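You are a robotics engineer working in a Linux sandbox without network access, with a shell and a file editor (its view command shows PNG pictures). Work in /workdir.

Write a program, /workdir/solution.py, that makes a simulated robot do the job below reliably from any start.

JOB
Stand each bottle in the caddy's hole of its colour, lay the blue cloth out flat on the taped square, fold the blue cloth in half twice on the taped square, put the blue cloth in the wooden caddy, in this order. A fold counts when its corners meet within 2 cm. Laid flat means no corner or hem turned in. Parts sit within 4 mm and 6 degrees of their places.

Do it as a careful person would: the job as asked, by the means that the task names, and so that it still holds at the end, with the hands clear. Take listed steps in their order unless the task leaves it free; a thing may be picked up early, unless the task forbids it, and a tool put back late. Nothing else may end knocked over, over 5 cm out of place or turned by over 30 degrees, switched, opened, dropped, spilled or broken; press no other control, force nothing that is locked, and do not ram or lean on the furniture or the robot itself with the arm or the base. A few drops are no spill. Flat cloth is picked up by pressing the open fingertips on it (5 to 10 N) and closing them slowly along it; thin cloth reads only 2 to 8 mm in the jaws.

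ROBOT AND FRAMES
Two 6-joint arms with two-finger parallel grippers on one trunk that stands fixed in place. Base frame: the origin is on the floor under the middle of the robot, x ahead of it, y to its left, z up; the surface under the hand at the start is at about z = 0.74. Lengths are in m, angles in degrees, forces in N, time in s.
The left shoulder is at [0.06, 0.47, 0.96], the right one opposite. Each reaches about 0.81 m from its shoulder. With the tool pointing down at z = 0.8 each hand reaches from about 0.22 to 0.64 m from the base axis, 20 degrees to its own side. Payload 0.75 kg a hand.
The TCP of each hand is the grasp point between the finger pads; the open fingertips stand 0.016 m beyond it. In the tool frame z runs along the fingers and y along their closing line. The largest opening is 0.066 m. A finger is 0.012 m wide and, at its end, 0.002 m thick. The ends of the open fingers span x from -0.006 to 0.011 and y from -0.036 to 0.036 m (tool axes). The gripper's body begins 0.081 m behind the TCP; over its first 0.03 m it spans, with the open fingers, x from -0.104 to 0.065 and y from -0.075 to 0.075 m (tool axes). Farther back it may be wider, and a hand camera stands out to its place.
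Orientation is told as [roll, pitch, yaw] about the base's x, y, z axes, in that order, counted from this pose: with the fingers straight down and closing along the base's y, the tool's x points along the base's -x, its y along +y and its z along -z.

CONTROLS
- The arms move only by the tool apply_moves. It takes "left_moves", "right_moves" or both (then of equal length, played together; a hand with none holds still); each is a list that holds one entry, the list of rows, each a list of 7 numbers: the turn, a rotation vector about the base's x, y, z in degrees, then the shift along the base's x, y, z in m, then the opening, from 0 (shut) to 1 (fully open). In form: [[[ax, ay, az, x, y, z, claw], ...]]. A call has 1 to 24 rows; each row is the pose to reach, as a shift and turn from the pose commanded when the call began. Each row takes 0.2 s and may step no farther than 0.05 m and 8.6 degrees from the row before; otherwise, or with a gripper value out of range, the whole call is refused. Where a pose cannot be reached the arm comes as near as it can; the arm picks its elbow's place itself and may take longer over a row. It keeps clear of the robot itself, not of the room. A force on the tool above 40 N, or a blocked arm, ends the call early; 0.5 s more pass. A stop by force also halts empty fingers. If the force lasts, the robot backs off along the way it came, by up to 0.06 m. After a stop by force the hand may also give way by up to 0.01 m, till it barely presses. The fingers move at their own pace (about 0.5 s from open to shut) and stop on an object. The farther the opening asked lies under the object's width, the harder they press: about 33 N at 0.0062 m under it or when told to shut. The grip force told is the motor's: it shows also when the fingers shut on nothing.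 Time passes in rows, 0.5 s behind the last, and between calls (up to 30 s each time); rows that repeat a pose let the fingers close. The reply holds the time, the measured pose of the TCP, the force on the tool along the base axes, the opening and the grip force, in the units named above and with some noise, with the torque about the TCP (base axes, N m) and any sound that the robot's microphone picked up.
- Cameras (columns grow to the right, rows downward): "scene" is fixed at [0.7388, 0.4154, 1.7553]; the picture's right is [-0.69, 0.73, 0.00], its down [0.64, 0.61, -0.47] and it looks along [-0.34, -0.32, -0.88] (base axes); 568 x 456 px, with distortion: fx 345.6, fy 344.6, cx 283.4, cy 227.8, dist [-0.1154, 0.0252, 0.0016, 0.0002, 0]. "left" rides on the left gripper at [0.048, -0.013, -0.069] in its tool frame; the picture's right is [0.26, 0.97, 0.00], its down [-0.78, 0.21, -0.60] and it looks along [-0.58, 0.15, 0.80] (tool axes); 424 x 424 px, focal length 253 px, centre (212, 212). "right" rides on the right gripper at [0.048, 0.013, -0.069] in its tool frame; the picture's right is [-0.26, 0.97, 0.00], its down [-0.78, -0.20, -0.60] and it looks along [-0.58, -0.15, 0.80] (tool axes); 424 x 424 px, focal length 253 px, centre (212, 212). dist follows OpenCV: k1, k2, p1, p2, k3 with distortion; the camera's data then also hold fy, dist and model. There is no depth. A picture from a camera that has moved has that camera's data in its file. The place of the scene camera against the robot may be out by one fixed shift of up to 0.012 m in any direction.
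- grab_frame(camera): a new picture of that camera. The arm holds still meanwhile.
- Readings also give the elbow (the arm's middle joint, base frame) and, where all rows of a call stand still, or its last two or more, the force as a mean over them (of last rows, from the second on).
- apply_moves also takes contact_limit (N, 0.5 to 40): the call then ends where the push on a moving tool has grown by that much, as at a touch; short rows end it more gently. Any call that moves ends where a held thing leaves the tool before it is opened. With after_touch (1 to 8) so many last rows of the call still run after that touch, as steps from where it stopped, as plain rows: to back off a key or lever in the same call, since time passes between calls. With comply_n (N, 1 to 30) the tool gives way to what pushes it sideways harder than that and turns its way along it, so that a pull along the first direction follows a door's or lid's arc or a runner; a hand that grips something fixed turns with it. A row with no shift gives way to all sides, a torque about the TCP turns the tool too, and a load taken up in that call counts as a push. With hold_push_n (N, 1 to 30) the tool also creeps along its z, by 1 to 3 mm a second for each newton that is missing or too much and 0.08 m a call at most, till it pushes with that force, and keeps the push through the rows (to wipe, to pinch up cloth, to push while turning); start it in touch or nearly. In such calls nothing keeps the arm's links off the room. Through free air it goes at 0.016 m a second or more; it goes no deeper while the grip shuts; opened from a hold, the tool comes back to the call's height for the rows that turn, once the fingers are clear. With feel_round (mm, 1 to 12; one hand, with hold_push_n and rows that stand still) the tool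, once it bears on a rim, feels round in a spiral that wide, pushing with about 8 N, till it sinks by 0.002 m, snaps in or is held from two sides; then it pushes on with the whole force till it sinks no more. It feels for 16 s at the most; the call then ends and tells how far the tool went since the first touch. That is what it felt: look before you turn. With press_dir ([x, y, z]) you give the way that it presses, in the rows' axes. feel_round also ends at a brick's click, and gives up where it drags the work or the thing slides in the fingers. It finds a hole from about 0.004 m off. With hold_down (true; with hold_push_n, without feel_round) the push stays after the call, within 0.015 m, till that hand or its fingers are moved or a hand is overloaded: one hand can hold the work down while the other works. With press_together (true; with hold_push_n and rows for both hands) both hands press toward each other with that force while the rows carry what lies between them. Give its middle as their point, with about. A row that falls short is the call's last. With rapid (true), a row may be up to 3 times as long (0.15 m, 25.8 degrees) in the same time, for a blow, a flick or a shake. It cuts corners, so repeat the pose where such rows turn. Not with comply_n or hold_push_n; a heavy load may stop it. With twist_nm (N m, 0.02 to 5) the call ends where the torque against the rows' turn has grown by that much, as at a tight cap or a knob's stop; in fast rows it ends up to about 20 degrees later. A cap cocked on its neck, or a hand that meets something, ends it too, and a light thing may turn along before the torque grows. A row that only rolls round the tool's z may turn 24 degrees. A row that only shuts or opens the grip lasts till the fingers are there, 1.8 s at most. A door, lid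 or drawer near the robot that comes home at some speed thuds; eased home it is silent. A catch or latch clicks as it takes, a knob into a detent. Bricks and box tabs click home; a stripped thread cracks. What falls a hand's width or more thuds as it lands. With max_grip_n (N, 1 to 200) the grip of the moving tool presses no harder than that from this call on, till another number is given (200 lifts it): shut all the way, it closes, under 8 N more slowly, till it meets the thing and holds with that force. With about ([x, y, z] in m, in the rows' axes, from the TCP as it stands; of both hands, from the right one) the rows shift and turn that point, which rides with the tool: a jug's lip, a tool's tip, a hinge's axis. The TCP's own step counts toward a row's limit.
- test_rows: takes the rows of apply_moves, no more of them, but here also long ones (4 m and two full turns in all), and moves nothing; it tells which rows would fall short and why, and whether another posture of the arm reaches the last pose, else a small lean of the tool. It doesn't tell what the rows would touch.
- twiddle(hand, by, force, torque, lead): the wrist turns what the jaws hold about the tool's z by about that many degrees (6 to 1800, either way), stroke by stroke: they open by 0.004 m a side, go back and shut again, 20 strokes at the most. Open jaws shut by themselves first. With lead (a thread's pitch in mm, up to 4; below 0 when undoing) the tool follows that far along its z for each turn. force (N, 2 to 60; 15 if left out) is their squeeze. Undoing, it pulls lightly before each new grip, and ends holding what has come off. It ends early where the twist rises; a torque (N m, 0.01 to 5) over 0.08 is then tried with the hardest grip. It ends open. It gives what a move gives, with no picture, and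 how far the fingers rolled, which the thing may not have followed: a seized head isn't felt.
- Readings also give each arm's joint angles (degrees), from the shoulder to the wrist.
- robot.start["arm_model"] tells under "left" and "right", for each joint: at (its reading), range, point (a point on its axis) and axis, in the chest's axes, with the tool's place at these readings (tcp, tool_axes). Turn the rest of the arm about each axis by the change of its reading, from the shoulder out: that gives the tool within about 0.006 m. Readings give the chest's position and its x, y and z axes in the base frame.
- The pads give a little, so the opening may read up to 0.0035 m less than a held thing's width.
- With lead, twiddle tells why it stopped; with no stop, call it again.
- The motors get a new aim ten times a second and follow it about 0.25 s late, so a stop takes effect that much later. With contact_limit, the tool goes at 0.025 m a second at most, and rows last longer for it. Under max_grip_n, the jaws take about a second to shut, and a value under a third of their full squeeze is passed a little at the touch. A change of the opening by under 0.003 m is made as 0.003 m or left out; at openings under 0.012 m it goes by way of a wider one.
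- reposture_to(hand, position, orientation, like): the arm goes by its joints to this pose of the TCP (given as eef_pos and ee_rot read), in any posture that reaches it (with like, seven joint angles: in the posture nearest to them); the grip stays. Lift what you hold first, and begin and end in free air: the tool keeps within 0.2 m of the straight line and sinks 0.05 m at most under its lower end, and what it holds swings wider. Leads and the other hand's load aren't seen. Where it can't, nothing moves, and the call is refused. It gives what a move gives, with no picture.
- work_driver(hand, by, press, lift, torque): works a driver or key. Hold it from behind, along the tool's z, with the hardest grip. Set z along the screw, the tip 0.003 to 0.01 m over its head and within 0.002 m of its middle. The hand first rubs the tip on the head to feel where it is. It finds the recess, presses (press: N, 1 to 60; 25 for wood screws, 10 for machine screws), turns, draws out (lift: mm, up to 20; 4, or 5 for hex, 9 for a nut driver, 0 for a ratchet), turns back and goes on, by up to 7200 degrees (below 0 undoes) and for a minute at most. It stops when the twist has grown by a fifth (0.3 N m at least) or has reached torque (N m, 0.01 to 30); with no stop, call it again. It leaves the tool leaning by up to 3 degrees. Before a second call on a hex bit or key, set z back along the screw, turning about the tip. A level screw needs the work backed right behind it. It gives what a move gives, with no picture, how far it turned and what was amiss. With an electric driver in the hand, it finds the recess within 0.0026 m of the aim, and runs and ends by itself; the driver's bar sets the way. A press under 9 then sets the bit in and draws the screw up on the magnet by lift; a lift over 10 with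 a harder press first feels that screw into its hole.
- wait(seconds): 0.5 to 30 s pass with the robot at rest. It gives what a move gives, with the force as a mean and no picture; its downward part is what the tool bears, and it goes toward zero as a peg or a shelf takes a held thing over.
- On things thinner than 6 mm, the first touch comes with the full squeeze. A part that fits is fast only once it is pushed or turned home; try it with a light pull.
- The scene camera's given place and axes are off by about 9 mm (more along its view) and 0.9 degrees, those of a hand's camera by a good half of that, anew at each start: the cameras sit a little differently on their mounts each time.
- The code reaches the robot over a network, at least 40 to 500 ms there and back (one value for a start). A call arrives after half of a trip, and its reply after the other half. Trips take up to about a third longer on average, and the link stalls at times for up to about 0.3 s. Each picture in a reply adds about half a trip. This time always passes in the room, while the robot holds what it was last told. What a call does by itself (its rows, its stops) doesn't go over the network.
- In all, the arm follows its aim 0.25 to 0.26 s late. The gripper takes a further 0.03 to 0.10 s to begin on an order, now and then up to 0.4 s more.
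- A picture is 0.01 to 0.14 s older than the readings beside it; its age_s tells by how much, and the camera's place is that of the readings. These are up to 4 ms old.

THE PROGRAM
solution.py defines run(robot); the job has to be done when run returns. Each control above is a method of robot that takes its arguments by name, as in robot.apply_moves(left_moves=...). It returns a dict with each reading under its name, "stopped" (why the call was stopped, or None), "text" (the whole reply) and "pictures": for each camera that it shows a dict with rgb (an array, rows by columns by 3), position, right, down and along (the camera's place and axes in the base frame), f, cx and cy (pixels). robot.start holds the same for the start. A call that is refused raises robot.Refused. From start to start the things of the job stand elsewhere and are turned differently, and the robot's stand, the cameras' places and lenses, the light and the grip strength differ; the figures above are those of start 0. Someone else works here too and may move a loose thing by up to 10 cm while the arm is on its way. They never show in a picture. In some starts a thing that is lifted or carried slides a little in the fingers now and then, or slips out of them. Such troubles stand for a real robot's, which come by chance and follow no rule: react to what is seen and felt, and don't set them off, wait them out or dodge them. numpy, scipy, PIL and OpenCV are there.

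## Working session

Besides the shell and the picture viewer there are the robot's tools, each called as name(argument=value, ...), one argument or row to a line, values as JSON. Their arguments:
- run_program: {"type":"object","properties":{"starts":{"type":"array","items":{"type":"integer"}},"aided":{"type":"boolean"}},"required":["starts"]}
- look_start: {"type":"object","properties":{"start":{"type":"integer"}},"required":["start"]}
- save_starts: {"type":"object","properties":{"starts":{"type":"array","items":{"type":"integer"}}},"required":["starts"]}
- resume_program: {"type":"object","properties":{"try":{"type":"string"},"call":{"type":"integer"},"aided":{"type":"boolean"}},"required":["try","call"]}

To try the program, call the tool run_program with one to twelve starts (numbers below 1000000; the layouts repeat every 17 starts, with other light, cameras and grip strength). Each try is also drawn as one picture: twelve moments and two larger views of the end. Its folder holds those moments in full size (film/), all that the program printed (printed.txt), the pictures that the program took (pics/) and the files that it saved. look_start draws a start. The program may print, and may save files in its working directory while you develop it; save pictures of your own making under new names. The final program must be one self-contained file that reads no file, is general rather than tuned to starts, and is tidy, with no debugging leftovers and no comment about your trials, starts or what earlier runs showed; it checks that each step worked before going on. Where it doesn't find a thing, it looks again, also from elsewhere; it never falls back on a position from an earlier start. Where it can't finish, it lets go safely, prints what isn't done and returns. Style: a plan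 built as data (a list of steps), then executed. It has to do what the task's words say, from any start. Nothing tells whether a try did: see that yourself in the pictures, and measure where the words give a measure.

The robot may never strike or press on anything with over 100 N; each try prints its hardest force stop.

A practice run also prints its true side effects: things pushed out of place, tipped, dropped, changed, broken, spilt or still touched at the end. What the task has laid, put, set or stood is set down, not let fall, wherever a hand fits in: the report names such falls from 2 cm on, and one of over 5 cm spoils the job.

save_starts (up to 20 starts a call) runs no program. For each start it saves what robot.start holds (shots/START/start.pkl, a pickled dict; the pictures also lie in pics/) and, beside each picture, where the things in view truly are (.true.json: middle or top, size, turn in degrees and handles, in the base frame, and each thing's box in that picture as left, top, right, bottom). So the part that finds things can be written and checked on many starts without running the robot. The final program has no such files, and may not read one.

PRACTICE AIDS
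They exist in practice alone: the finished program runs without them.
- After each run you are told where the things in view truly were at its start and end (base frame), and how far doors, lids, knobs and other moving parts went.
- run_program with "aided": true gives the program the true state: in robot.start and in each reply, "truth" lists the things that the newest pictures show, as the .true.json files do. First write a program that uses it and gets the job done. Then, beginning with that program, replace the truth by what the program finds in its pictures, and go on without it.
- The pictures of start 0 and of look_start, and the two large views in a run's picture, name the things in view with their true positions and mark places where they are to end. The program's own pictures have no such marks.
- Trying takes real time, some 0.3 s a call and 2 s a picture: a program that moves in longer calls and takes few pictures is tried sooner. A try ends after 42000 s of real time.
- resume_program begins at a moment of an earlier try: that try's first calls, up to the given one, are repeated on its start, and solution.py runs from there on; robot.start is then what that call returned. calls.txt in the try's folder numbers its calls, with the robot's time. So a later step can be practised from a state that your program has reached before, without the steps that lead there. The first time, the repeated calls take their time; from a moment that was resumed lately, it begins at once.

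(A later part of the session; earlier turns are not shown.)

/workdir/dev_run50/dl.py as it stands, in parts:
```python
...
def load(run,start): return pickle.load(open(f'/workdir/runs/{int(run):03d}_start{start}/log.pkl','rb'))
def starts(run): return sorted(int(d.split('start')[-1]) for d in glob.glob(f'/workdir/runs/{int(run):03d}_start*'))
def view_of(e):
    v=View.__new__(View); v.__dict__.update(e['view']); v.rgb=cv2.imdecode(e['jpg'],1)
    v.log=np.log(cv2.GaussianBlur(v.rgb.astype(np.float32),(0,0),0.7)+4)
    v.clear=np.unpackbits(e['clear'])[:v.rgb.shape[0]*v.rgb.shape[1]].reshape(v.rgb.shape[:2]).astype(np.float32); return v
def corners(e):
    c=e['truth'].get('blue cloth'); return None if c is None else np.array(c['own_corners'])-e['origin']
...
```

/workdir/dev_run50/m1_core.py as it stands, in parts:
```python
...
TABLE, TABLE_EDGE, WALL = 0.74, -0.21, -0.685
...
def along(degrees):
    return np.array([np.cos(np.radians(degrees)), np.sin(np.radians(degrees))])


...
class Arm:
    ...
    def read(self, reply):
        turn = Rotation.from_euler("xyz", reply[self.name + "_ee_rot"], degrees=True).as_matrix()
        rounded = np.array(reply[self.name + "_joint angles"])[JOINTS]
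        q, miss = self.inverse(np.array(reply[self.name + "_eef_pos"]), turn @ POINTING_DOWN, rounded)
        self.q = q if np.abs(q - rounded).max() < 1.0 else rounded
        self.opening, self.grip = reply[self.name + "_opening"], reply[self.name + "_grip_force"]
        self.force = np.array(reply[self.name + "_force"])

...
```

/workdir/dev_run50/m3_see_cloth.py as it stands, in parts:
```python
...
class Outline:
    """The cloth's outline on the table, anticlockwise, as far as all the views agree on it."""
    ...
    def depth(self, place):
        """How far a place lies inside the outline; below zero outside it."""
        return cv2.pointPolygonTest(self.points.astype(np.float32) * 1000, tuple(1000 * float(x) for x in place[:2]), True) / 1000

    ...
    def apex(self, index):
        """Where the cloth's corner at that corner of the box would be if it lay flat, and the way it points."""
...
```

```bash
cd /workdir/dev; cat t100.py; cat t105.py; cat devlog.py | sed -n 1,104p
```

```text
import re,glob,ast,sys,numpy as np
from scipy.spatial.distance import pdist
for r in sys.argv[1:]:
  for f in sorted(glob.glob(f'/workdir/runs/{int(r):03d}_start*/out.txt'),key=lambda f:int(re.findall(r'start(\d+)',f)[0])):
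    s=int(re.findall(r'start(\d+)',f)[0]); cur=None; half=None
    for l in open(f):
        m=re.match(r'\[(\d+) t=([\d.]+)\] +(.*)',l)
        if not m: continue
        x=m[3]
        if x.startswith('FOLD 2'):
            cur=[f"{s} {m[1]} half{half} l{x.split('lean ')[1].split()[0]} w{x.split('ridge (')[1].split(')')[0].split()[1][3:]} "+' '.join(f"{k[:2]}{v*1000:.0f}" for k,v in ast.literal_eval('{'+x.split('{')[1]).items() if k in('aside','shift','low','tent'))]
        elif x.startswith('SURVEY'):
            C=re.search(r'\[\[.*?\]\]',x); C=np.array(ast.literal_eval(C[0])) if C else None
            if cur:
                print(' '.join(cur),'=>',round(pdist(C).max()) if C is not None else None, x.split('area ')[1].replace(', ',',')); cur=None
            if C is not None: half=np.sort(pdist(C))[:2].round().astype(int).tolist()
        elif cur and x.startswith('shut'): cur.append('| sp '+x.split('op ')[1].split()[0]+' F'+x.split(' F ')[1].split()[0])
        elif cur and x.startswith('edge shift'): cur.append('e'+x.split('[')[1][:-1])
        elif cur and x.startswith('arch'): cur.append('arch '+x.split()[1])
        elif cur and x.startswith('hang'): cur.append('hang '+str(max(ast.literal_eval('['+x.split(']] [')[1]))))
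        elif cur and x.startswith('MISHAP'): cur.append('!')
from dl import *
from scipy.spatial.distance import pdist
from itertools import combinations
rows=[]
for r in sys.argv[1].split(','):
  for s in starts(r):
    L=load(r,s)
    for i,e in enumerate(L):
        if e['tag']=='open' and L[i-1]['tag']!='shut':
            half=corners([x for x in L[:i] if x['tag']=='surveyl'][-1]); end=corners(next(x for x in L[i:] if x['tag']=='surveyl'))
            if pdist(end).max()>0.06 or L[i+2]['tag']=='open': continue
            w=along(68); u=along(-22); o=np.argsort(half[:,:2]@w); a,b=o[:2],o[2:]; a=a[np.argsort(-half[a,2])]; b=b[np.argsort(half[b,2])]; o=np.r_[a,b]
            def offs(C): 
                C=C[o]*1000; return np.round([(C[0]-C[1])[:2]@w,-(C[3]-C[2])[:2]@w]).astype(int).tolist(), np.round([-(C[0]-C[1])[:2]@u,-(C[3]-C[2])[:2]@u]).astype(int).tolist()
            E=(end[o]-[0,0,TABLE])*1000; k=max(combinations(range(4),2),key=lambda k:dist(E[k[0]],E[k[1]]))
            print(f"{s:3d} {e['n']} half{offs(half)} open{offs(corners(e))[0]} shut{offs(corners(L[i+1]))[0]}".ljust(62),f"tr {np.round((E[0]-E[1])[:2])} s {np.round((E[2]-E[1])[:2])} ld {np.round((E[3]-E[2])[:2])}".ljust(44),'z',np.round(E[:,2]).astype(int),f"max {pdist(E).max():.0f} 2d {pdist(E[:,:2]).max():.0f}",k)
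# ---------------------------------------------------------------- development harness (not in the final program)
import os, pickle, re, time, traceback
np.set_printoptions(suppress=True, linewidth=200, precision=4)
START = int((re.findall(r"start(\d+)", os.getcwd()) or [0])[-1])
OUT = open("out.txt", "w") if "runs" in os.getcwd() else None
SPY = None
TUNE = dict(pics=False, loose=0.0, hem_forces=[7.0], path=['CURVED'], aside=[0.0], shift=[0.0], release=['moving'])

def close_up(cloth, corner, tag):
    hand, yaw = ("left", -45) if tag == "corner" else ("right", -100)
    cloth.rig.move(leg(**{hand: to(at(corner + 0.012 * along(yaw), 0.09), tool(yaw), 1.0)}), leg(**{hand: to()}))
    cloth.rig.look(hand, tag)

def say(*a):
    print(f"[{SPY.n} t={SPY.t}]" if SPY else "", *a, file=OUT, flush=True)

class Spy:
    def __init__(self, robot):
        global SPY
        SPY = self
        self.robot, self.start, self.Refused = robot, robot.start, robot.Refused
        self.n, self.t, self.truth, self.log, self.calls, self.tag = 0, 0, robot.start.get("truth"), [], [], ""
        self.last, self.origin, self.known, self.rig = robot.start, np.array([0.432, 0, 0]), {}, None
        self.note(robot.start)
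    def note(self, r):
        if "left_eef_pos" in r: self.last, self.t = r, r["t"]
        for x in r.get("truth") or []:
            self.known[x["name"] + (" top" if "top" in x else "")] = x
            if x["name"] == "taped square": self.origin = np.array([*x["top"][:2], 0])
    def __getattr__(self, name):
        def call(**k):
            r = getattr(self.robot, name)(**k)
            self.n += 1
            self.note(r)
            self.calls.append((name, k, {a: b for a, b in r.items() if a != "pictures"}))
            if r.get("stopped"): say("STOPPED", r["stopped"])
            extra = [l for l in r.get("text", "").split("\n") if name != "grab_frame" and l and not l.startswith(("t:", "left_", "right_", "chest", "left joints", "right joints"))]
            if extra: say("   ", extra)
            return r
        return call
    def cloth(self):
        c = self.known.get("blue cloth")
        return None if c is None else np.array(c["own_corners"]) - self.origin
    def save(self):
        pickle.dump(self.log, open("log.pkl", "wb"))
        pickle.dump(dict(start=self.start, calls=self.calls), open("calls.pkl", "wb"))

_look = Rig.look
def logged_look(self, camera, tag=""):
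    view = _look(self, camera)
    if SPY:
        SPY.rig = self
        state = {k: v for k, v in view.__dict__.items() if k in ("p", "R", "focal", "centre", "lens", "tool")}
        SPY.log.append(dict(n=SPY.n, t=SPY.t, cam=camera, tag=tag or SPY.tag, jpg=cv2.imencode(".jpg", view.rgb, [cv2.IMWRITE_JPEG_QUALITY, 96, cv2.IMWRITE_JPEG_SAMPLING_FACTOR, cv2.IMWRITE_JPEG_SAMPLING_FACTOR_444])[1], view=state, clear=np.packbits(view.clear > 0.5),
                            truth=dict(SPY.known), origin=SPY.origin, hands={h: (*a.pose(), a.opening) for h, a in self.arms.items()},
                            cal=(self.calibration.errors, self.calibration.evidence, self.calibration.information.astype(np.float64), self.calibration.rough_stand)))
    return view
Rig.look = logged_look

def show(rig, tag, *hands):
    for h in hands or HANDS:
        a = rig.arms[h]; p, R = a.pose()
        say(tag, h, "p", p, "miss mm", np.round((p - a.aim[0]) * 1000, 1), "deg", round(turn_between(R, a.aim[1]), 1), "F", a.force, "op", a.opening)

def truth_of(colour, place):
    x = SPY.known.get(colour + " squeeze bottle")
    return None if x is None or place is None else (np.round((place - (np.array(x["centre"]) - SPY.origin)[:2]) * 1000, 1).tolist(), round(x["centre"][2] - 0.794, 4), x["tilt"])

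def report_bottles(b):
    c = SPY.known.get("wooden caddy")
    say("BOTTLES caddy", np.round(b.caddy.middle, 4), round(b.caddy.yaw, 1), "".join(k[0] for k in b.caddy.colours), "true", c and np.array(c["centre"]) - SPY.origin - [0.0825, 0, 0], "stood", {k: truth_of(k, b.caddy.hole(k)) for k in b.stood}, "loose", {k: truth_of(k, p) for k, p in b.loose.items()})

def cloth_mm():
    C = SPY.cloth()
    return None if C is None else np.round((C - at([0, 0])) * 1000).astype(int).tolist()

def report_cloth(o):
    SPY.log[-1]["tag"], SPY.log[-2]["tag"] = "surveyr", "surveyl"
    say("SURVEY open", SPY.known.get("blue cloth", {}).get("lies_open"), cloth_mm(), "area", round(o.area / 0.265 ** 2, 2), o.found and [np.round(np.array(x) * k).astype(int).tolist() for x, k in zip((o.sides, o.skew, o.gaps), (1000, 1, 1000))])

def report_corners(o, views, flaws):
    C, out = SPY.cloth(), []
    for k in range(4):
        apex, outward = o.apex(k)
        i = int(np.argmin(np.linalg.norm(C[:, :2] - o.box[k], axis=1))) if C is not None else 0
        out.append(dict(flaw=round(flaws[k] * 1000), blunt=round(-o.depth(apex) * 1000), **({} if C is None else dict(back=round(float((apex - C[i, :2]) @ outward) * 1000), z=round((C[i, 2] - TABLE) * 1000)))))
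    say("CORNERS", *(tuple(x.values()) for x in out))

def report_hold(pinch):
    C = SPY.cloth()
    say("   hold", pinch.hand, "op", round(pinch.arm.opening * 1000, 1), "grip", pinch.arm.grip, "corners at", None if C is None else np.round(np.linalg.norm(C - pinch.arm.pose()[0], axis=1) * 1000).astype(int).tolist())

def harness(body):
    def run(robot):
        spy = Spy(robot)
        t = time.time()
        try:
            body(spy)
        except Exception:
            say(traceback.format_exc()); print("EXCEPTION")
        finally:
            say("real seconds", round(time.time() - t)); spy.save()
    return run
```

```bash
cd /workdir/dev; python3 t100.py 051 | cut -c1-230; cat t101.py
```

```text
100 289 half[2, 15] l-8 w52 as-3 sh-3 e-0.002 | sp 2.1 F9.5 ! => 255 0.49 [[140,257],-28,[9,9,5,8]]
100 302 half[2, 15] l-8 w46 as3 sh0 e-0.005 | sp 3.4 F11.9 arch 9.0 arch 4.0 hang 22 => 24 0.25 [[133,139],-7,[11,8,7,5]]
100 630 half[15, 20] l-8 w52 as-3 sh0 e-0.001 | sp 3.6 F9.6 arch 4.2 hang 37 => 23 0.25 [[142,131],-8,[4,9,7,10]]
101 349 half[5, 6] l-8 w52 as-3 sh-3 e-0.002 | sp 3.1 F9.8 arch 3.9 hang 32 => 20 0.25 [[144,137],-8,[14,28,7,10]]
102 282 half[13, 21] l-8 w52 as0 sh-3 e-0.002 | sp 4.0 F13.5 arch 9.7 arch 7.7 ! => 200 0.37 [[140,199],-20,[13,13,10,10]]
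102 393 half[4, 8] l-8 w52 as0 sh-3 e-0. | sp 0.0 F12.6 ! => 258 0.48 [[137,258],-20,[6,5,15,8]]
102 406 half[3, 8] l-8 w46 as3 sh-3 e-0.002 | sp 3.6 F11.5 arch 4.0 hang 51 => 48 0.27 [[144,156],-3,[14,14,20,29]]
103 241 half[2, 3] l-8 w52 as0 sh-3 e-0.001 | sp 3.4 F14.8 arch 4.8 hang 21 => 13 0.25 [[133,141],-6,[5,8,7,5]]
103 521 half[5, 7] l-8 w52 as0 sh0 e-0.001 | sp 3.4 F12.9 arch 4.5 hang 21 => 11 0.25 [[134,140],-5,[5,8,6,6]]
104 455 half[10, 12] l-8 w52 as3 sh-3 e-0.002 | sp 3.8 F10.3 arch 4.3 hang 24 => 29 0.25 [[145,131],-7,[15,8,9,9]]
105 284 half[4, 12] l-8 w52 as0 sh-3 e-0.004 | sp 2.7 F11.8 ! => 274 0.47 [[134,274],-21,[13,13,11,10]]
105 523 half[8, 13] l-8 w52 as0 sh-3 e-0. | sp 3.6 F9.2 arch 14.0 arch 4.1 hang 22 => 25 0.26 [[148,132],-13,[12,7,11,15]]
105 713 half[11, 19] l-8 w52 as0 sh-3 e-0.001 | sp 4.2 F8.9 arch 7.8 arch 4.9 hang 32 => 18 0.25 [[136,139],-17,[9,5,6,12]]
106 245 half[2, 7] l-8 w52 as3 sh-3 e-0.001 | sp 3.1 F11.9 arch 7.8 arch 4.8 hang 37 => 54 0.25 [[140,132],-14,[8,7,5,5]]
106 385 half[4, 8] l-8 w52 as-3 sh-3 e-0.003 | sp 2.9 F10.1 ! => 280 0.49 [[132,277],-26,[10,10,6,8]]
106 398 half[5, 8] l-8 w46 as0 sh0 e-0.006 | sp 3.4 F10.1 arch 1.9 arch 1.6 ! => 244 0.39 [[137,240],-18,[15,27,24,19]]
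107 562 half[9, 10] l-8 w52 as3 sh0 e-0.002 | sp 3.3 F10.0 arch 9.9 arch 4.0 hang 34 => 29 0.26 [[147,133],-15,[12,7,10,16]]
108 391 half[3, 6] l-8 w52 as3 sh0 e-0.001 | sp 3.8 F10.8 arch 4.3 hang 20 => 20 0.25 [[143,129],-6,[4,8,8,9]]
108 631 half[4, 6] l-8 w52 as-3 sh0 e-0.003 | sp 3.2 F11.6 arch 0.0 arch 0.0 ! => 254 0.39 [[151,249],-23,[32,37,41,32]]
109 259 half[6, 7] l-8 w52 as-3 sh0 e-0. | sp 3.2 F13.5 arch 4.1 hang 40 => 14 0.25 [[145,130],-10,[7,9,5,5]]
109 475 half[2, 5] l-8 w52 as3 sh0 e-0.001 | sp 2.6 F14.2 ! => 276 0.48 [[130,275],-23,[11,9,7,7]]
109 489 half[2, 4] l-8 w46 as3 sh-3 e-0.007 | sp 3.2 F14.6 arch 2.3 arch 1.4 ! => 238 0.38 [[136,233],-18,[14,21,22,17]]
109 606 half[4, 9] l-8 w52 as3 sh-3 e-0.002 | sp 4.1 F10.2 arch 2.9 arch 2.6 ! => 239 0.37 [[140,233],-19,[21,31,28,23]]
113 213 half[4, 8] l-4 w52 as0 sh-3 e-0. | sp 3.7 F13.1 arch 4.7 hang 49 => 11 0.26 [[132,140],-5,[4,6,7,7]]
113 454 half[3, 6] l-4 w52 as-3 sh-3 e-0.001 | sp 3.4 F9.0 arch 4.8 hang 57 => 14 0.25 [[142,131],-4,[3,10,9,8]]
from dl import *
# zoomed raw crops (left & right survey) of the hem corner after fold 2: run:start:n
ims=[]
for a in sys.argv[1:]:
    r,s,n=a.split(':'); L=load(r,s)
    k=next(i for i,e in enumerate(L) if e['tag']=='surveyl' and e['n']>int(n)); e=L[k]
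    v=view_of(e); C=corners(e)
    im,px=plan_image(v,0.11,0.0005,(-0.045,0.01)); im=np.ascontiguousarray(im[...,::-1]).astype(float)
    g=im[...,0]-cv2.GaussianBlur(im[...,0],(0,0),14); im=np.clip(im+2.0*g[...,None],0,255).astype(np.uint8)
    for i,p in enumerate(C):
        q=px(v.hit(v.project(p),0.003)); cv2.circle(im,q,3,[(0,0,255),(0,255,0),(0,255,255),(255,0,255)][i],1); cv2.putText(im,f'{(p[2]-TABLE)*1000:.0f}',(20+40*i,435),0,0.6,[(0,0,255),(0,255,0),(0,255,255),(255,0,255)][i],2)
    from scipy.spatial.distance import pdist
    cv2.putText(im,f'{s} {n} max {pdist(C).max()*1000:.0f}',(4,22),0,0.7,(0,0,255),2); ims.append(im)
save(ims,4,440)
```

```bash
cd /workdir/dev; python3 t86.py 051 | cut -c1-900; cat t97.py
```

```text
100 ! ! B@226 9 fe 26 O ! 30 O t 58 O t 94 S 98 FLAT@518 F1[268] (15) F2[289] ! 49 F2[302] ((24)) |
      O t 36 O t 46 S 52 O t 62 S 97 u 96 u 96 S 84 S 97 u 98 u 97 u 97 u 98 FLAT@1212 F1[611] (20) F2[630] ((23)) STOW END32 |
     
101 ! B@179 8 fe 21 O t 45 S 94 S 95 S 95 S 94 S 95 S 97 u 97 FLAT@584 F1[330] (6) F2[349] ((20)) STOW ! END20 25 STOW ! END20 |
      25 O t t t t 51 S 47 O t 52 S 95 S 92 O t 43 O t t t t 50
102 B@152 14 fe 29 O t t 63 S 98 S 97 u 97 u 96 FLAT@435 F1[262] (21) F2[282] ! 37 |
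      O t 58 S 98 FLAT@626 F1[375] (8) F2[393] ! 48 F2[406] ((48)) |
      O ! 25 O t t t 50 O t 41 O t 36 O t 61
103 B@165 1 fe 20 O ! 23 O t 49 S 90 S 96 FLAT@404 F1[220] (3) F2[241] ((13)) STOW END13 |
      4 fe 21 O t 49 S 97 S 98 S 98 S 98 S 98 S 98 FLAT@922 F1[503] (7) F2[521] ((11)) STOW END15 |
      4 fe 19 O t 77
104 B@166 13 fe 27 O ! 28 O ! 30 O t t 38 O t 52 fe 27 O t 34 fe 31 O t 53 S 92 S 96 u 96 FLAT@732 F1[434] (12) F2[455] ((29)) STOW END26 |
      6 fe 26 O ! 31 O t t 44 O t 43
105 B@150 9 fe 29 O t 68 O t 46 O t 81 S 95 u 96 FLAT@447 F1[266] (12) F2[284] ! 47 |
      S 54 S 56 S 57 S 57 O t 85 S 96 u 96 S 97 u 97 FLAT@841 F1[504] (13) F2[523] ((25)) END25 26 STOW END38 |
      6 fe 28 O t 67 S 96 FLAT@1131 F1[675] ! 96 F1[690] (19) F2[713] ((18)) END18 25 STOW END25 |
     
106 ! B@197 6 fe 34 O t 65 S 85 S 97 FLAT@419 F1[224] (7) F2[245] ((54)) |
      O ! 24 O t 61 S 98 FLAT@711 F1[364] (8) F2[385] ! 49 F2[398] ! 39 |
      O t 49 S 59 S 58 S 45 S 89 O t 41
107 ! ! B@194 14 fe 19 O t 64 S ! 63 S ! 63 S ! 63 S ! 63 O t 59 O t 46 O t 32 O t t 71 S 95 S 97 u 97 u 97 S 96 S 96 S 96 u 97 u 97 FLAT@952 F1[541] (10) F2[562] ((29)) END29 26 STOW END45 6 END45 |
      6 fe 26 O t 66
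108 B@162 9 fe 23 O t 45 O t t 45 O t 67 S ! 70 S 98 u 98 u 97 S 98 u 98 FLAT@609 F1[371] (6) F2[391] ((20)) STOW END19 |
      5 fe 31 O t 44 O t 71 S 97 u 97 S 96 FLAT@1013 F1[613] (6) F2[631] ! 39 |
      O ! 40 O t t 72
109 ! B@202 4 fe 27 O ! 31 O t 52 S 97 u 97 FLAT@441 F1[239] (7) F2[259] ((14)) STOW END13 |
      6 fe 30 O t t 54 S 85 S 97 u 98 FLAT@853 F1[456] (5) F2[475] ! 48 F2[489] ! 38 |
      O t 59 S 98 FLAT@1097 F1[588] (9) F2[606] ! 37 |
     
110 ! ! B@233 8 fe 25 O t 47 O t 64 O t 46 S 92 S 85 S 84 S 85 O t 63 O t 48 S 43 O t 51 O t 46 S ! 48 S 33 O t 41
113 B@169 6 fe 19 O t 61 S 97 FLAT@323 F1[192] (8) F2[213] ((11)) STOW END17 |
      5 fe 23 O ! 26 O t 97 u 97 S 98 u 97 u 97 S 99 u 98 FLAT@765 F1[433] (6) F2[454] ((14)) STOW END14 |
      5 fe 32 O t 40 O t 51 O t 49 O t 63
import re,glob,ast,sys,numpy as np
rows=[]
for r in sys.argv[1:]:
  for f in sorted(glob.glob(f'/workdir/runs/{int(r):03d}_start*/out.txt')):
    s=int(re.findall(r'start(\d+)',f)[0]); cur=None; area=None
    for l in open(f):
        m=re.match(r'\[(\d+) t=([\d.]+)\] +(.*)',l)
        if not m: continue
        x=m[3]
        if x.startswith('SPREAD'): cur=dict(s=s,n=int(m[1]),a0=area,holds=[],ops=[])
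        elif cur and x.startswith('hold'): cur['holds'].append(ast.literal_eval(x.split('corners at ')[1])); cur['ops'].append(float(x.split()[3]))
        elif cur and x.startswith('set ['): cur['tilt']=ast.literal_eval(x.split('tilt ')[1])
        elif cur and x.startswith('MISHAP'): cur['mis']=x[-22:]
        elif x.startswith('SURVEY'):
            area=float(x.split('area ')[1].split()[0])
            if cur:
                try: cur['box']=ast.literal_eval(x.split('area ')[1].split(' ',1)[1])
                except Exception: cur['box']=None
                cur['a1']=area; rows.append(cur); cur=None
for c in rows:
    if c['a1']<0.94 and c['holds'] and c['holds'][0]: print(c['s'],c['n'],c['a0'],'->',c['a1'],'op',c['ops'],'near',[min(h) for h in c['holds']],[int(np.argmin(h)) for h in c['holds']],'tilt',[int(t[0]) for t in c.get('tilt',[])],c['box'] and (c['box'][0],c['box'][2]),c.get('mis',''))
print(len(rows),'good',sum(c['a1']>=0.94 for c in rows),'tilts',np.percentile([t[0] for c in rows if c['a1']>=0.94 for t in c.get('tilt',[])],[5,50,95]))
print([ (c['s'],c['a1'],c.get('tilt')) for c in rows if c['s']%17==11 and c['a1']>=0.94])
```

```bash
cd /workdir/dev; cat > t107.py <<'EOF'
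import re,glob,ast,sys,numpy as np
for r in sys.argv[1:]:
  for f in sorted(glob.glob(f'/workdir/runs/{int(r):03d}_start*/out.txt')):
    s=int(re.findall(r'start(\d+)',f)[0]); cur=None; area=None
    for l in open(f):
        m=re.match(r'\[(\d+) t=([\d.]+)\] +(.*)',l)
        if not m: continue
        x=m[3]
        if x.startswith('SPREAD'):
            p=re.findall(r'array\(\[(.*?)\]\)',x); mid=np.mean([[float(v) for v in q.split(',')] for q in p],0)
            cur=[f"{s} {m[1]} {area} s{x.split('sense ')[1].split()[0]} mid{np.round(mid*100).astype(int).tolist()}"]
        elif cur and x.startswith('hold'): cur.append(f"{x.split()[3]}/{min(ast.literal_eval(x.split('corners at ')[1]))}")
        elif cur and x.startswith('release'): cur.append(x.split()[1][:3])
        elif cur and x.startswith('MISHAP'): cur.append('!'+x[-12:])
        elif x.startswith('SURVEY'):
            area=float(x.split('area ')[1].split()[0])
            if cur:
                C=np.array(ast.literal_eval(re.search(r'\[\[.*?\]\]',x)[0]))
                print(' '.join(cur),'=>',x.split('area ')[1].replace(', ',','),'z',C[np.argsort((np.degrees(np.arctan2(C[:,1],C[:,0]))+180)%360),2].tolist()); cur=None
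EOF
python3 t107.py 051 | sed 's/, /,/g'
```

```text
100 239 0.94 s-1 mid[-6,5] 2.3/26 12.8/32 mov => 0.98 [[278,256],0,[6,6,12,13]] z [1,8,1,12]
100 407 0.46 s-1 mid[6,9] 2.5/34 2.7/4 mov => 0.52 [[262,252],-6,[4,15,3,163]] z [1,1,12,10]
100 468 0.62 s-1 mid[3,5] 1.8/36 2.0/37 mov => 0.97 [[256,274],0,[12,6,10,6]] z [10,2,11,8]
100 516 0.96 s1 mid[8,-4] 2.5/22 2.1/49 mov => 0.84 [[256,271],0,[80,5,17,13]] z [1,7,2,8]
100 538 0.84 s1 mid[12,-1] 1.9/25 2.5/30 sti => 0.97 [[257,275],-2,[17,6,21,5]] z [11,4,5,7]
101 172 0.45 s-1 mid[4,10] 1.8/36 2.1/20 mov => 0.94 [[277,254],3,[6,17,3,30]] z [1,15,8,18]
101 195 0.94 s-1 mid[-14,-3] 1.8/51 2.1/34 mov => 0.95 [[277,253],1,[10,4,24,5]] z [1,2,1,1]
101 218 0.95 s-1 mid[-13,1] 2.1/25 2.3/21 mov => 0.95 [[279,253],11,[6,23,4,26]] z [5,22,8,21]
101 244 0.95 s-1 mid[-2,11] 1.6/29 2.3/47 sti => 0.94 [[256,276],7,[7,50,7,12]] z [3,15,1,1]
101 266 0.94 s-1 mid[-11,-3] 2.3/20 1.8/32 mov => 0.95 [[255,272],-10,[11,4,24,7]] z [11,1,21,5]
101 293 0.95 s-1 mid[-13,4] 2.1/36 2.1/36 mov => 0.97 [[256,275],-1,[5,9,9,15]] z [7,9,1,1]
101 489 0.51 s-1 mid[0,4] 2.6/49 1.8/40 mov => 0.47 [[228,220],-40,[5,43,75,36]] z [1,1,11,1]
101 549 0.52 s-1 mid[3,17] 1.3/16 2.1/27 sti => 0.95 [[274,255],4,[4,10,10,26]] z [1,17,1,26]
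101 574 0.95 s1 mid[11,-2] 2.6/34 1.8/32 sti => 0.92 [[275,252],1,[5,22,9,25]] z [1,12,1,23]
102 177 0.63 s-1 mid[4,-12] 2.0/20 2.0/40 mov => 0.98 [[276,256],3,[7,6,5,7]] z [1,1,1,1]
102 205 0.98 s1 mid[10,0] 2.3/30 2.3/21 mov => 0.97 [[276,254],0,[3,16,8,6]] z [1,1,1,1]
102 346 0.58 s-1 mid[-1,6] 2.0/44 1.6/40 mov => 0.98 [[276,254],-3,[4,8,7,5]] z [6,1,1,1]
103 163 0.49 s-1 mid[4,10] 2.2/42 4.2/36 mov => 0.9 [[272,253],-5,[3,8,23,27]] z [7,17,1,23]
103 193 0.9 s-1 mid[-13,-2] 2.6/54 2.4/36 mov => 0.96 [[274,254],-1,[3,5,14,10]] z [1,8,1,1]
103 351 0.49 s-1 mid[4,11] 2.6/26 2.2/33 sti => 0.97 [[276,257],0,[5,13,5,27]] z [9,18,14,22]
103 378 0.97 s1 mid[14,0] 1.9/39 1.9/39 sti => 0.98 [[276,257],0,[5,7,3,25]] z [9,11,9,23]
103 403 0.98 s1 mid[12,-1] 1.8/41 1.9/37 mov => 0.98 [[282,254],4,[5,7,4,26]] z [8,11,8,23]
103 427 0.98 s1 mid[13,1] 1.9/38 1.9/38 mov => 0.98 [[281,254],2,[5,8,4,25]] z [8,12,7,23]
103 451 0.98 s1 mid[12,1] 1.9/35 1.9/36 sti => 0.98 [[280,255],4,[4,7,4,24]] z [8,9,8,23]
103 476 0.98 s-1 mid[-14,-2] 1.8/36 2.4/32 sti => 0.98 [[277,257],4,[5,7,11,4]] z [1,1,1,2]
104 371 0.53 s-1 mid[4,12] 2.7/41 2.4/35 mov => 0.92 [[256,269],-9,[4,9,17,9]] z [1,6,27,3]
104 395 0.92 s-1 mid[-10,4] 1.9/39 2.4/15 mov => 0.96 [[257,272],5,[4,18,3,8]] z [3,19,5,1]
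105 231 0.81 s-1 mid[1,9] 2.0/39 2.4/31 sti => 0.95 [[255,271],0,[18,7,5,2]] z [20,3,1,5]
105 297 0.47 s-1 mid[-10,-1] 2.9/28 2.4/21 mov => 0.54 [[142,279],-3,[7,9,13,4]] z [7,1,1,3]
105 324 0.54 s-1 mid[1,1] 2.4/84 2.7/84 mov => 0.56 [[149,275],1,[9,6,4,5]] z [9,4,1,3]
105 348 0.56 s1 mid[14,0] 2.5/78 2.8/87 mov => 0.57 [[152,280],-2,[14,8,8,10]] z [11,1,1,4]
105 370 0.57 s1 mid[12,1] 2.4/83 2.9/85 mov => 0.57 [[147,288],-3,[20,12,10,6]] z [10,1,4,2]
105 429 0.85 s-1 mid[1,9] 2.1/30 2.0/34 mov => 0.96 [[256,274],-10,[3,11,10,12]] z [2,1,15,8]
105 465 0.96 s-1 mid[-10,4] 2.4/27 2.5/32 mov => 0.97 [[256,276],-3,[7,6,9,5]] z [8,10,10,1]
105 648 0.67 s-1 mid[2,15] 2.2/34 1.8/16 mov => 0.96 [[278,254],-1,[4,9,13,5]] z [1,8,13,1]
106 176 0.65 s-1 mid[-3,8] 2.4/30 2.0/31 mov => 0.85 [[224,273],0,[2,6,6,7]] z [1,28,6,1]
106 197 0.85 s-1 mid[-12,1] 2.3/29 2.2/24 mov => 0.97 [[256,274],6,[6,11,7,6]] z [7,1,1,1]
106 336 0.61 s-1 mid[0,7] 1.8/37 1.9/37 mov => 0.98 [[259,276],3,[6,9,5,11]] z [1,1,2,1]
106 460 0.49 s-1 mid[1,-1] 2.6/37 2.1/33 mov => 0.59 [[218,271],-4,[69,5,7,90]] z [4,5,17,11]
106 482 0.59 s1 mid[12,1] 2.4/28 2.5/28 mov => 0.58 [[215,272],0,[73,6,2,90]] z [6,3,6,16]
106 505 0.58 s1 mid[12,0] 11.7/31 2.5/28 sti => 0.45 [[203,278],0,[79,7,2,92]] z [9,1,1,4]
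106 528 0.45 s-1 mid[1,5] 2.0/41 1.8/36 mov => 0.89 [[253,273],-15,[8,10,40,21]] z [7,1,1,1]
107 181 0.64 s-1 mid[4,11] !where it was => 0.63 [[245,254],-26,[3,23,114,55]] z [1,1,28,3]
107 187 0.63 s-1 mid[4,11] !where it was => 0.63 [[245,254],-27,[3,23,115,55]] z [1,1,28,3]
107 193 0.63 s-1 mid[4,11] !where it was => 0.63 [[245,253],-26,[3,22,114,55]] z [1,1,28,3]
107 199 0.63 s-1 mid[4,11] !where it was => 0.63 [[245,254],-26,[3,24,114,55]] z [1,1,28,3]
107 367 0.71 s-1 mid[-4,-5] 2.0/33 1.8/35 sti => 0.95 [[258,274],-7,[24,4,38,5]] z [15,2,4,1]
107 391 0.95 s-1 mid[-12,5] 2.0/31 2.2/40 sti => 0.97 [[257,274],3,[5,13,4,8]] z [1,1,1,1]
107 448 0.97 s-1 mid[-12,-5] 2.4/29 2.2/31 mov => 0.96 [[256,275],-4,[23,4,25,4]] z [20,2,28,1]
107 469 0.96 s1 mid[11,0] 2.4/37 2.2/35 sti => 0.96 [[255,276],-2,[22,4,14,4]] z [20,4,18,1]
107 490 0.96 s1 mid[13,0] 2.0/34 2.2/27 sti => 0.96 [[254,276],-1,[21,7,16,4]] z [20,8,25,1]
108 265 0.67 s-1 mid[3,-11] !ht the cloth => 0.7 [[246,273],-47,[2,26,126,16]] z [1,2,1,1]
108 280 0.7 s-1 mid[1,5] 2.3/24 2.0/37 mov => 0.98 [[257,274],-4,[15,3,14,4]] z [13,4,13,1]
108 331 0.97 s-1 mid[-16,0] 2.0/36 2.0/25 sti => 0.98 [[257,277],4,[5,22,3,6]] z [1,23,7,1]
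108 546 0.71 s-1 mid[1,17] 2.3/23 2.0/32 mov => 0.97 [[256,276],-2,[16,6,13,5]] z [12,1,1,7]
108 585 0.97 s-1 mid[-16,1] 1.8/33 2.3/34 mov => 0.96 [[256,273],0,[4,9,11,8]] z [5,1,1,5]
109 195 0.52 s-1 mid[4,-9] 2.0/26 2.0/34 mov => 0.97 [[256,278],2,[7,4,16,4]] z [1,9,18,1]
109 389 0.54 s-1 mid[1,2] 2.3/30 2.6/42 sti => 0.85 [[224,273],-3,[10,6,6,4]] z [1,34,13,8]
109 412 0.85 s-1 mid[-12,1] 2.0/46 1.7/34 sti => 0.97 [[256,275],2,[8,19,4,4]] z [1,23,1,1]
109 559 0.59 s-1 mid[0,-3] 2.3/37 9.9/27 mov => 0.98 [[259,274],0,[9,6,11,5]] z [1,10,9,7]
110 267 0.46 s-1 mid[4,12] 2.0/42 2.5/34 mov => 0.92 [[272,254],-5,[8,25,6,3]] z [9,17,18,5]
110 290 0.92 s-1 mid[-10,2] 2.5/27 2.2/37 mov => 0.85 [[242,254],2,[5,9,8,7]] z [1,24,22,1]
110 314 0.85 s1 mid[12,0] 2.2/35 2.5/20 mov => 0.84 [[240,255],5,[5,7,5,5]] z [1,27,4,1]
110 339 0.84 s-1 mid[-11,-2] 2.2/31 2.2/30 sti => 0.85 [[241,256],-1,[13,9,7,6]] z [16,12,28,1]
110 433 0.48 s-1 mid[5,-10] 3.5/16 2.5/22 mov => 0.43 [[169,311],37,[12,105,103,17]] z [23,21,4,12]
110 528 0.46 s-1 mid[5,9] 0.0/32 2.7/23 ! the fingers => 0.48 [[167,279],12,[53,3,12,68]] z [11,1,1,7]
110 549 0.48 s-1 mid[4,8] 2.5/27 3.2/45 sti => 0.33 [[121,277],-24,[3,40,52,10]] z [8,8,21,24]
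113 165 0.61 s-1 mid[0,3] 2.3/19 1.4/25 mov => 0.97 [[274,255],-6,[4,8,8,8]] z [4,1,1,1]
113 343 0.97 s-1 mid[-10,0] 2.4/33 1.8/37 mov => 0.98 [[257,275],-2,[16,6,6,5]] z [12,1,1,7]
113 393 0.97 s-1 mid[-17,-2] 1.9/32 2.2/23 mov => 0.99 [[258,275],2,[5,13,10,5]] z [2,1,1,1]
```

```bash
cd /workdir/dev; cat dl.py | head -60; grep -n "hold " ../runs/051_start105/out.txt | sed -n '/t=5[0-9][0-9]/p' | head -4
```

```text
"""offline helpers: load logged views, make sheets"""
import pickle,sys,glob,os
os.chdir('/workdir/dev')
for _p in sorted(glob.glob('m[0-9]_*.py')): exec(compile(open(_p).read(),_p,'exec'))
from sheet import sheet
def say(*a):
    if VERBOSE: print(*a)
VERBOSE=bool(os.environ.get('V'))
np.set_printoptions(suppress=True,linewidth=200,precision=4)
def load(run,start): return pickle.load(open(f'/workdir/runs/{int(run):03d}_start{start}/log.pkl','rb'))
def starts(run): return sorted(int(d.split('start')[-1]) for d in glob.glob(f'/workdir/runs/{int(run):03d}_start*'))
def view_of(e):
    v=View.__new__(View); v.__dict__.update(e['view']); v.rgb=cv2.imdecode(e['jpg'],1)
    v.log=np.log(cv2.GaussianBlur(v.rgb.astype(np.float32),(0,0),0.7)+4)
    v.clear=np.unpackbits(e['clear'])[:v.rgb.shape[0]*v.rgb.shape[1]].reshape(v.rgb.shape[:2]).astype(np.float32); return v
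def corners(e):
    c=e['truth'].get('blue cloth'); return None if c is None else np.array(c['own_corners'])-e['origin']
def plan_image(v,half=0.26,cell=0.0013,centre=(0,0),h=0.003):
    g=np.arange(half,-half,-cell); P=at(np.stack(np.meshgrid(g+centre[0],g+centre[1],indexing='ij'),-1),h)
    return v.sample(v.rgb,P), (lambda p:(int((half+centre[1]-p[1])/cell),int((half+centre[0]-p[0])/cell)))
def draw(e,mode='raw',label='',marks=True):
    v=view_of(e); c=corners(e)
    if mode=='plan':
        im,px=plan_image(v); pts=[] if c is None else [px(v.hit(v.project(p),0.003)) for p in c]
    else:
        im=v.rgb; pts=[] if c is None else [tuple(int(x) for x in np.clip(v.project(p),-999,999)) for p in c]
    im=np.ascontiguousarray(im[...,::-1])
    if marks:
        for i,p in enumerate(pts): cv2.circle(im,p,3,[(0,0,255),(0,255,0),(0,255,255),(255,0,255)][i],1)
    if mode=='raw' and e['cam']!='scene': im=np.ascontiguousarray(im[::-1,::-1]) if False else im
    if mode=='zoom' and c is not None:
        m=np.mean(pts,0).astype(int); r=90 if e['cam']=='scene' else 150
        im=cv2.resize(cv2.getRectSubPix(im,(2*r,2*r),(float(m[0]),float(m[1]))),(400,400),interpolation=cv2.INTER_CUBIC)
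    cv2.putText(im,f"{label} {e['n']} {e['tag']}",(4,22),0,0.7,(0,0,255),2); return im
def draw_outline(es,label='',half=0.26,cell=0.0013,centre=(0,0),o=None):
    vs=[view_of(e) for e in es]; o=o or Outline(vs); im,px=plan_image(vs[0],half,cell,centre); im=np.ascontiguousarray(im[...,::-1])
    if len(vs)>1:
        im2=plan_image(vs[1],half,cell,centre)[0][...,::-1]; g=np.arange(half,-half,-cell); P=at(np.stack(np.meshgrid(g+centre[0],g+centre[1],indexing='ij'),-1))
        bad=vs[0].sample(vs[0].clear,P)<0.99; im[bad]=im2[bad]
    if o.found:
        for p,t in zip(o.points[::2],o.true_edge[::2]): cv2.circle(im,px(p),0,(255,255,255) if t else (0,0,255))
        for v in o.vertices:
            cv2.line(im,px(v.place),px(v.place+0.015*v.outward),(0,255,255),1); cv2.putText(im,f"{v.angle:.0f}/{v.unlike_corner:.1f}",px(v.place+0.03*v.outward+[0,0.03]),0,0.42,(0,255,255),1)
    c=corners(es[0])
    if c is not None:
        for i,p in enumerate(c): cv2.circle(im,px(p),3,[(0,0,255),(0,255,0),(0,160,255),(255,0,255)][i],1)
    cv2.putText(im,f"{label} {es[0]['n']} {es[0]['tag']}",(4,18),0,0.6,(0,0,255),2); return im
def save(ims,cols,size,name='sheet'): cv2.imwrite(f'/workdir/tmp/{name}.png',sheet(ims,cols,size))
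if __name__=='__main__':
    # dl.py RUN starts|all tag[:mode],tag[:mode] cols size
    run=sys.argv[1]; ss=starts(run) if sys.argv[2]=='all' else sys.argv[2].split(','); ims=[]
    for s in ss:
        L=load(run,s)
        for t in sys.argv[3].split(','):
            t,_,mode=t.partition(':'); es=[e for e in L if t=='all' or e['tag']==t or (t.endswith('*') and e['tag'].startswith(t[:-1]))]
            ims+=[draw(e,mode or 'raw',f's{s}') for e in es] or [np.zeros((9,9,3),np.uint8)]
    save(ims,int(sys.argv[4]),int(sys.argv[5]))
225:[314 t=523.1]    hold left op 2.9 grip 15.6 corners at [222, 28, 39, 209]
226:[315 t=523.1]    hold right op 2.4 grip 14.3 corners at [21, 228, 239, 29]
244:[338 t=559.1]    hold left op 2.4 grip 14.7 corners at [248, 84, 115, 262]
245:[339 t=559.1]    hold right op 2.7 grip 15.4 corners at [84, 251, 263, 111]
```

```bash
cd /workdir/dev; cat > t108.py <<'EOF'
from dl import *
from scipy.spatial.distance import pdist
import re
rows=[]
for r in sys.argv[1].split(','):
  for s in starts(r):
    L=load(r,s); txt=open(f'/workdir/runs/{int(r):03d}_start{s}/out.txt').read()
    for n in [int(x) for x in re.findall(r'\[(\d+) t=[\d.]+\] FOLD 1',txt)]:
        ks=[i for i,e in enumerate(L) if e['tag']=='surveyl']
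        k0=[i for i in ks if L[i]['n']<=n][-1]; k1=[i for i in ks if L[i]['n']>n]
        if not k1: continue
        k1=k1[0]; C=corners(L[k1])
        if np.sort(pdist(C))[1]>0.08: continue
        f=Outline([view_of(L[k0]),view_of(L[k0+1])]); o=Outline([view_of(L[k1]),view_of(L[k1+1])])
        u,w=along(o.skew),along(o.skew+90); i=np.argsort(C[:,:2]@w); out=[]
        for pair in (i[:2],i[2:]):
            a,b=C[pair[np.argsort(-C[pair,2])]]; out.append([round((a-b)[:2]@u*1000),round((a-b)[:2]@w*1000),round((a[2]-TABLE)*1000),round((b[2]-TABLE)*1000)])
        bl=[round(-o.depth(o.apex(k)[0])*1000) for k in range(4)]
        rows.append((round(np.sort(pdist(C))[1]*1000),r,s,n,out,np.round((o.sides-f.sides/[2,1])*1000).astype(int).tolist(),np.round(o.gaps*1000).astype(int).tolist(),round(o.skew),round(o.area/f.area*200,1),round(f.skew)))
for x in sorted(rows): print(*[str(v).replace(', ',',') for v in x])
EOF
python3 t108.py 41,51
```

```text
3 41 93 213 [[2,1,3,1],[2,2,7,6]] [0,2] [10,4,4,6] -21 100.2 -1
3 51 103 220 [[1,-2,6,6],[-1,-3,6,5]] [1,1] [6,4,3,8] -24 101.4 -1
5 41 99 259 [[-1,0,9,5],[2,-5,3,1]] [1,1] [8,5,4,7] -22 100.9 -7
5 51 109 456 [[2,-1,2,1],[1,-2,6,1]] [0,1] [10,6,3,4] -22 100.3 3
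6 41 97 550 [[1,-4,5,1],[1,-5,5,1]] [1,1] [7,7,4,6] -22 101.9 0
6 51 101 330 [[4,-1,7,2],[1,-5,4,3]] [1,3] [7,7,3,8] -22 100.4 0
6 51 108 371 [[0,-3,1,1],[1,-6,3,1]] [0,2] [8,8,3,7] -22 100.4 4
6 51 108 613 [[1,-5,8,5],[-4,-1,7,5]] [2,3] [8,7,2,9] -21 101.6 0
6 51 113 433 [[0,3,7,2],[-2,1,5,3]] [0,1] [3,5,2,4] -22 100.2 3
7 41 88 212 [[1,-5,2,1],[0,-4,6,1]] [0,2] [6,7,3,5] -23 102.9 -2
7 41 94 250 [[1,-4,8,2],[0,-3,5,1]] [0,3] [8,8,4,7] -24 101.0 3
7 51 103 503 [[3,-4,9,9],[1,7,3,2]] [-1,0] [6,3,4,4] -21 99.7 4
7 51 106 224 [[2,-5,9,4],[-2,-1,2,1]] [0,3] [8,6,3,7] -23 100.9 6
7 51 109 239 [[-1,6,2,1],[0,7,2,1]] [0,-1] [9,8,6,5] -22 100.7 1
8 41 88 391 [[-2,-1,9,1],[-1,2,4,3]] [1,2] [7,7,4,4] -22 101.2 2
8 41 93 375 [[-2,5,7,6],[1,-1,9,1]] [1,3] [8,7,3,5] -22 100.2 -1
8 41 95 337 [[3,-1,4,1],[-2,-7,2,1]] [0,2] [8,6,3,7] -23 101.6 4
8 51 102 375 [[1,-4,9,2],[-2,-3,1,1]] [0,3] [7,5,14,8] -21 98.9 -3
8 51 106 364 [[2,-3,2,1],[0,-8,3,1]] [1,2] [8,9,4,7] -23 101.2 3
8 51 113 192 [[-5,-1,7,1],[3,1,6,4]] [1,3] [6,7,3,6] -23 100.9 -7
9 41 89 292 [[-2,-5,6,5],[0,1,10,1]] [-1,3] [8,17,2,5] -25 99.2 0
9 41 92 458 [[2,8,3,1],[-1,3,2,1]] [2,1] [11,6,5,6] -22 100.1 0
9 41 95 440 [[2,0,3,1],[4,-7,6,3]] [2,3] [10,6,4,5] -22 101.9 -3
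9 41 97 393 [[-5,-5,13,9],[-2,-1,2,1]] [0,2] [7,7,3,7] -23 100.1 3
9 51 109 588 [[0,3,3,1],[4,-2,13,5]] [0,0] [11,8,4,7] -22 99.6 0
10 51 107 541 [[3,3,10,1],[1,8,5,1]] [1,1] [8,7,4,5] -23 101.0 -2
11 41 95 639 [[4,1,3,1],[2,5,11,1]] [2,1] [8,4,3,8] -22 101.5 -3
11 41 98 385 [[3,1,5,2],[1,-4,11,1]] [1,2] [8,6,5,6] -21 101.3 3
12 41 89 429 [[-2,9,2,1],[3,8,9,1]] [-1,2] [8,4,5,8] -22 100.8 -4
12 41 99 435 [[-1,7,10,1],[-1,7,2,1]] [-1,1] [8,4,4,3] -22 102.2 -11
12 51 104 434 [[6,-6,9,1],[-3,-10,4,1]] [0,4] [9,7,4,6] -22 102.3 6
12 51 105 266 [[-2,2,13,1],[0,0,10,6]] [3,4] [9,6,6,7] -22 101.7 0
13 41 91 401 [[-2,-12,15,10],[1,-6,4,3]] [0,4] [11,7,3,6] -22 102.0 -5
13 51 105 504 [[-9,6,9,1],[-2,-7,1,1]] [0,1] [10,7,6,6] -22 101.1 0
14 41 94 561 [[2,-1,2,1],[1,-3,15,1]] [2,1] [10,4,5,7] -22 100.6 1
15 41 88 579 [[2,-3,9,6],[4,-9,12,1]] [0,2] [7,7,13,9] -21 99.4 7
15 51 100 268 [[2,-1,2,1],[5,-7,13,1]] [0,2] [8,5,3,8] -22 100.3 0
17 41 98 270 [[1,-1,3,1],[9,-5,15,1]] [2,0] [8,7,6,9] -22 100.3 0
19 51 105 690 [[17,-8,1,1],[4,7,9,1]] [0,7] [13,11,4,8] -23 101.5 -1
20 51 100 611 [[9,12,14,1],[2,4,15,1]] [2,1] [10,7,4,9] -21 100.7 -3
21 51 102 262 [[11,-18,2,2],[-2,-13,2,1]] [1,8] [18,12,8,9] -22 101.7 -1
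62 41 94 360 [[-47,-41,5,2],[0,-1,3,1]] [0,1] [12,19,4,8] -20 98.1 1
```

```bash
cd /workdir/dev; cat t104.py; python3 t104.py 51 | tail -30
```

```text
from dl import *
import re,ast
from scipy.spatial.distance import pdist
rows=[]
for r in sys.argv[1].split(','):
  for s in starts(r):
    L=load(r,s)
    for i,e in enumerate(L):
        if e['tag']=='open' and L[i-1]['tag']!='shut':
            half=corners([x for x in L[:i] if x['tag']=='surveyl'][-1]); end=corners(next(x for x in L[i:] if x['tag']=='surveyl'))
            if pdist(end).max()>0.09: continue
            w=along(68); o=np.argsort(half[:,:2]@w); a,b=o[:2],o[2:]; a=a[np.argsort(-half[a,2])]; b=b[np.argsort(half[b,2])]; o=np.r_[a,b]
            x=end[o,0]*1000; h=half[o,:2]@w*1000
            tr,ld=x[0]-x[1]-(h[0]-h[1]),x[3]-x[2]+(h[3]-h[2])
            rows.append((tr+ld,tr,ld,r,s,e,L[i+1],L[i+2]['tag']=='open',e['hands']['left'][0][2]-TABLE,e['hands']['right'][0][2]-TABLE))
rows.sort(key=lambda r:r[0]); ims=[]
for ex,tr,ld,r,s,e,f,again,zl,zr in rows:
    if again: continue
    im=np.vstack([np.ascontiguousarray(view_of(x).rgb[95:275,40:340,::-1][::-1,::-1]) for x in (e,f)]); im=np.clip(im*1.5,0,255).astype(np.uint8)
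    cv2.putText(im,f'{s}/{e["n"]} {tr:.0f} {ld:.0f} z{zl*1000:.0f}/{zr*1000:.0f}',(4,176),0,0.55,(0,0,255),2); ims.append(im)
save(ims,7,280)
```

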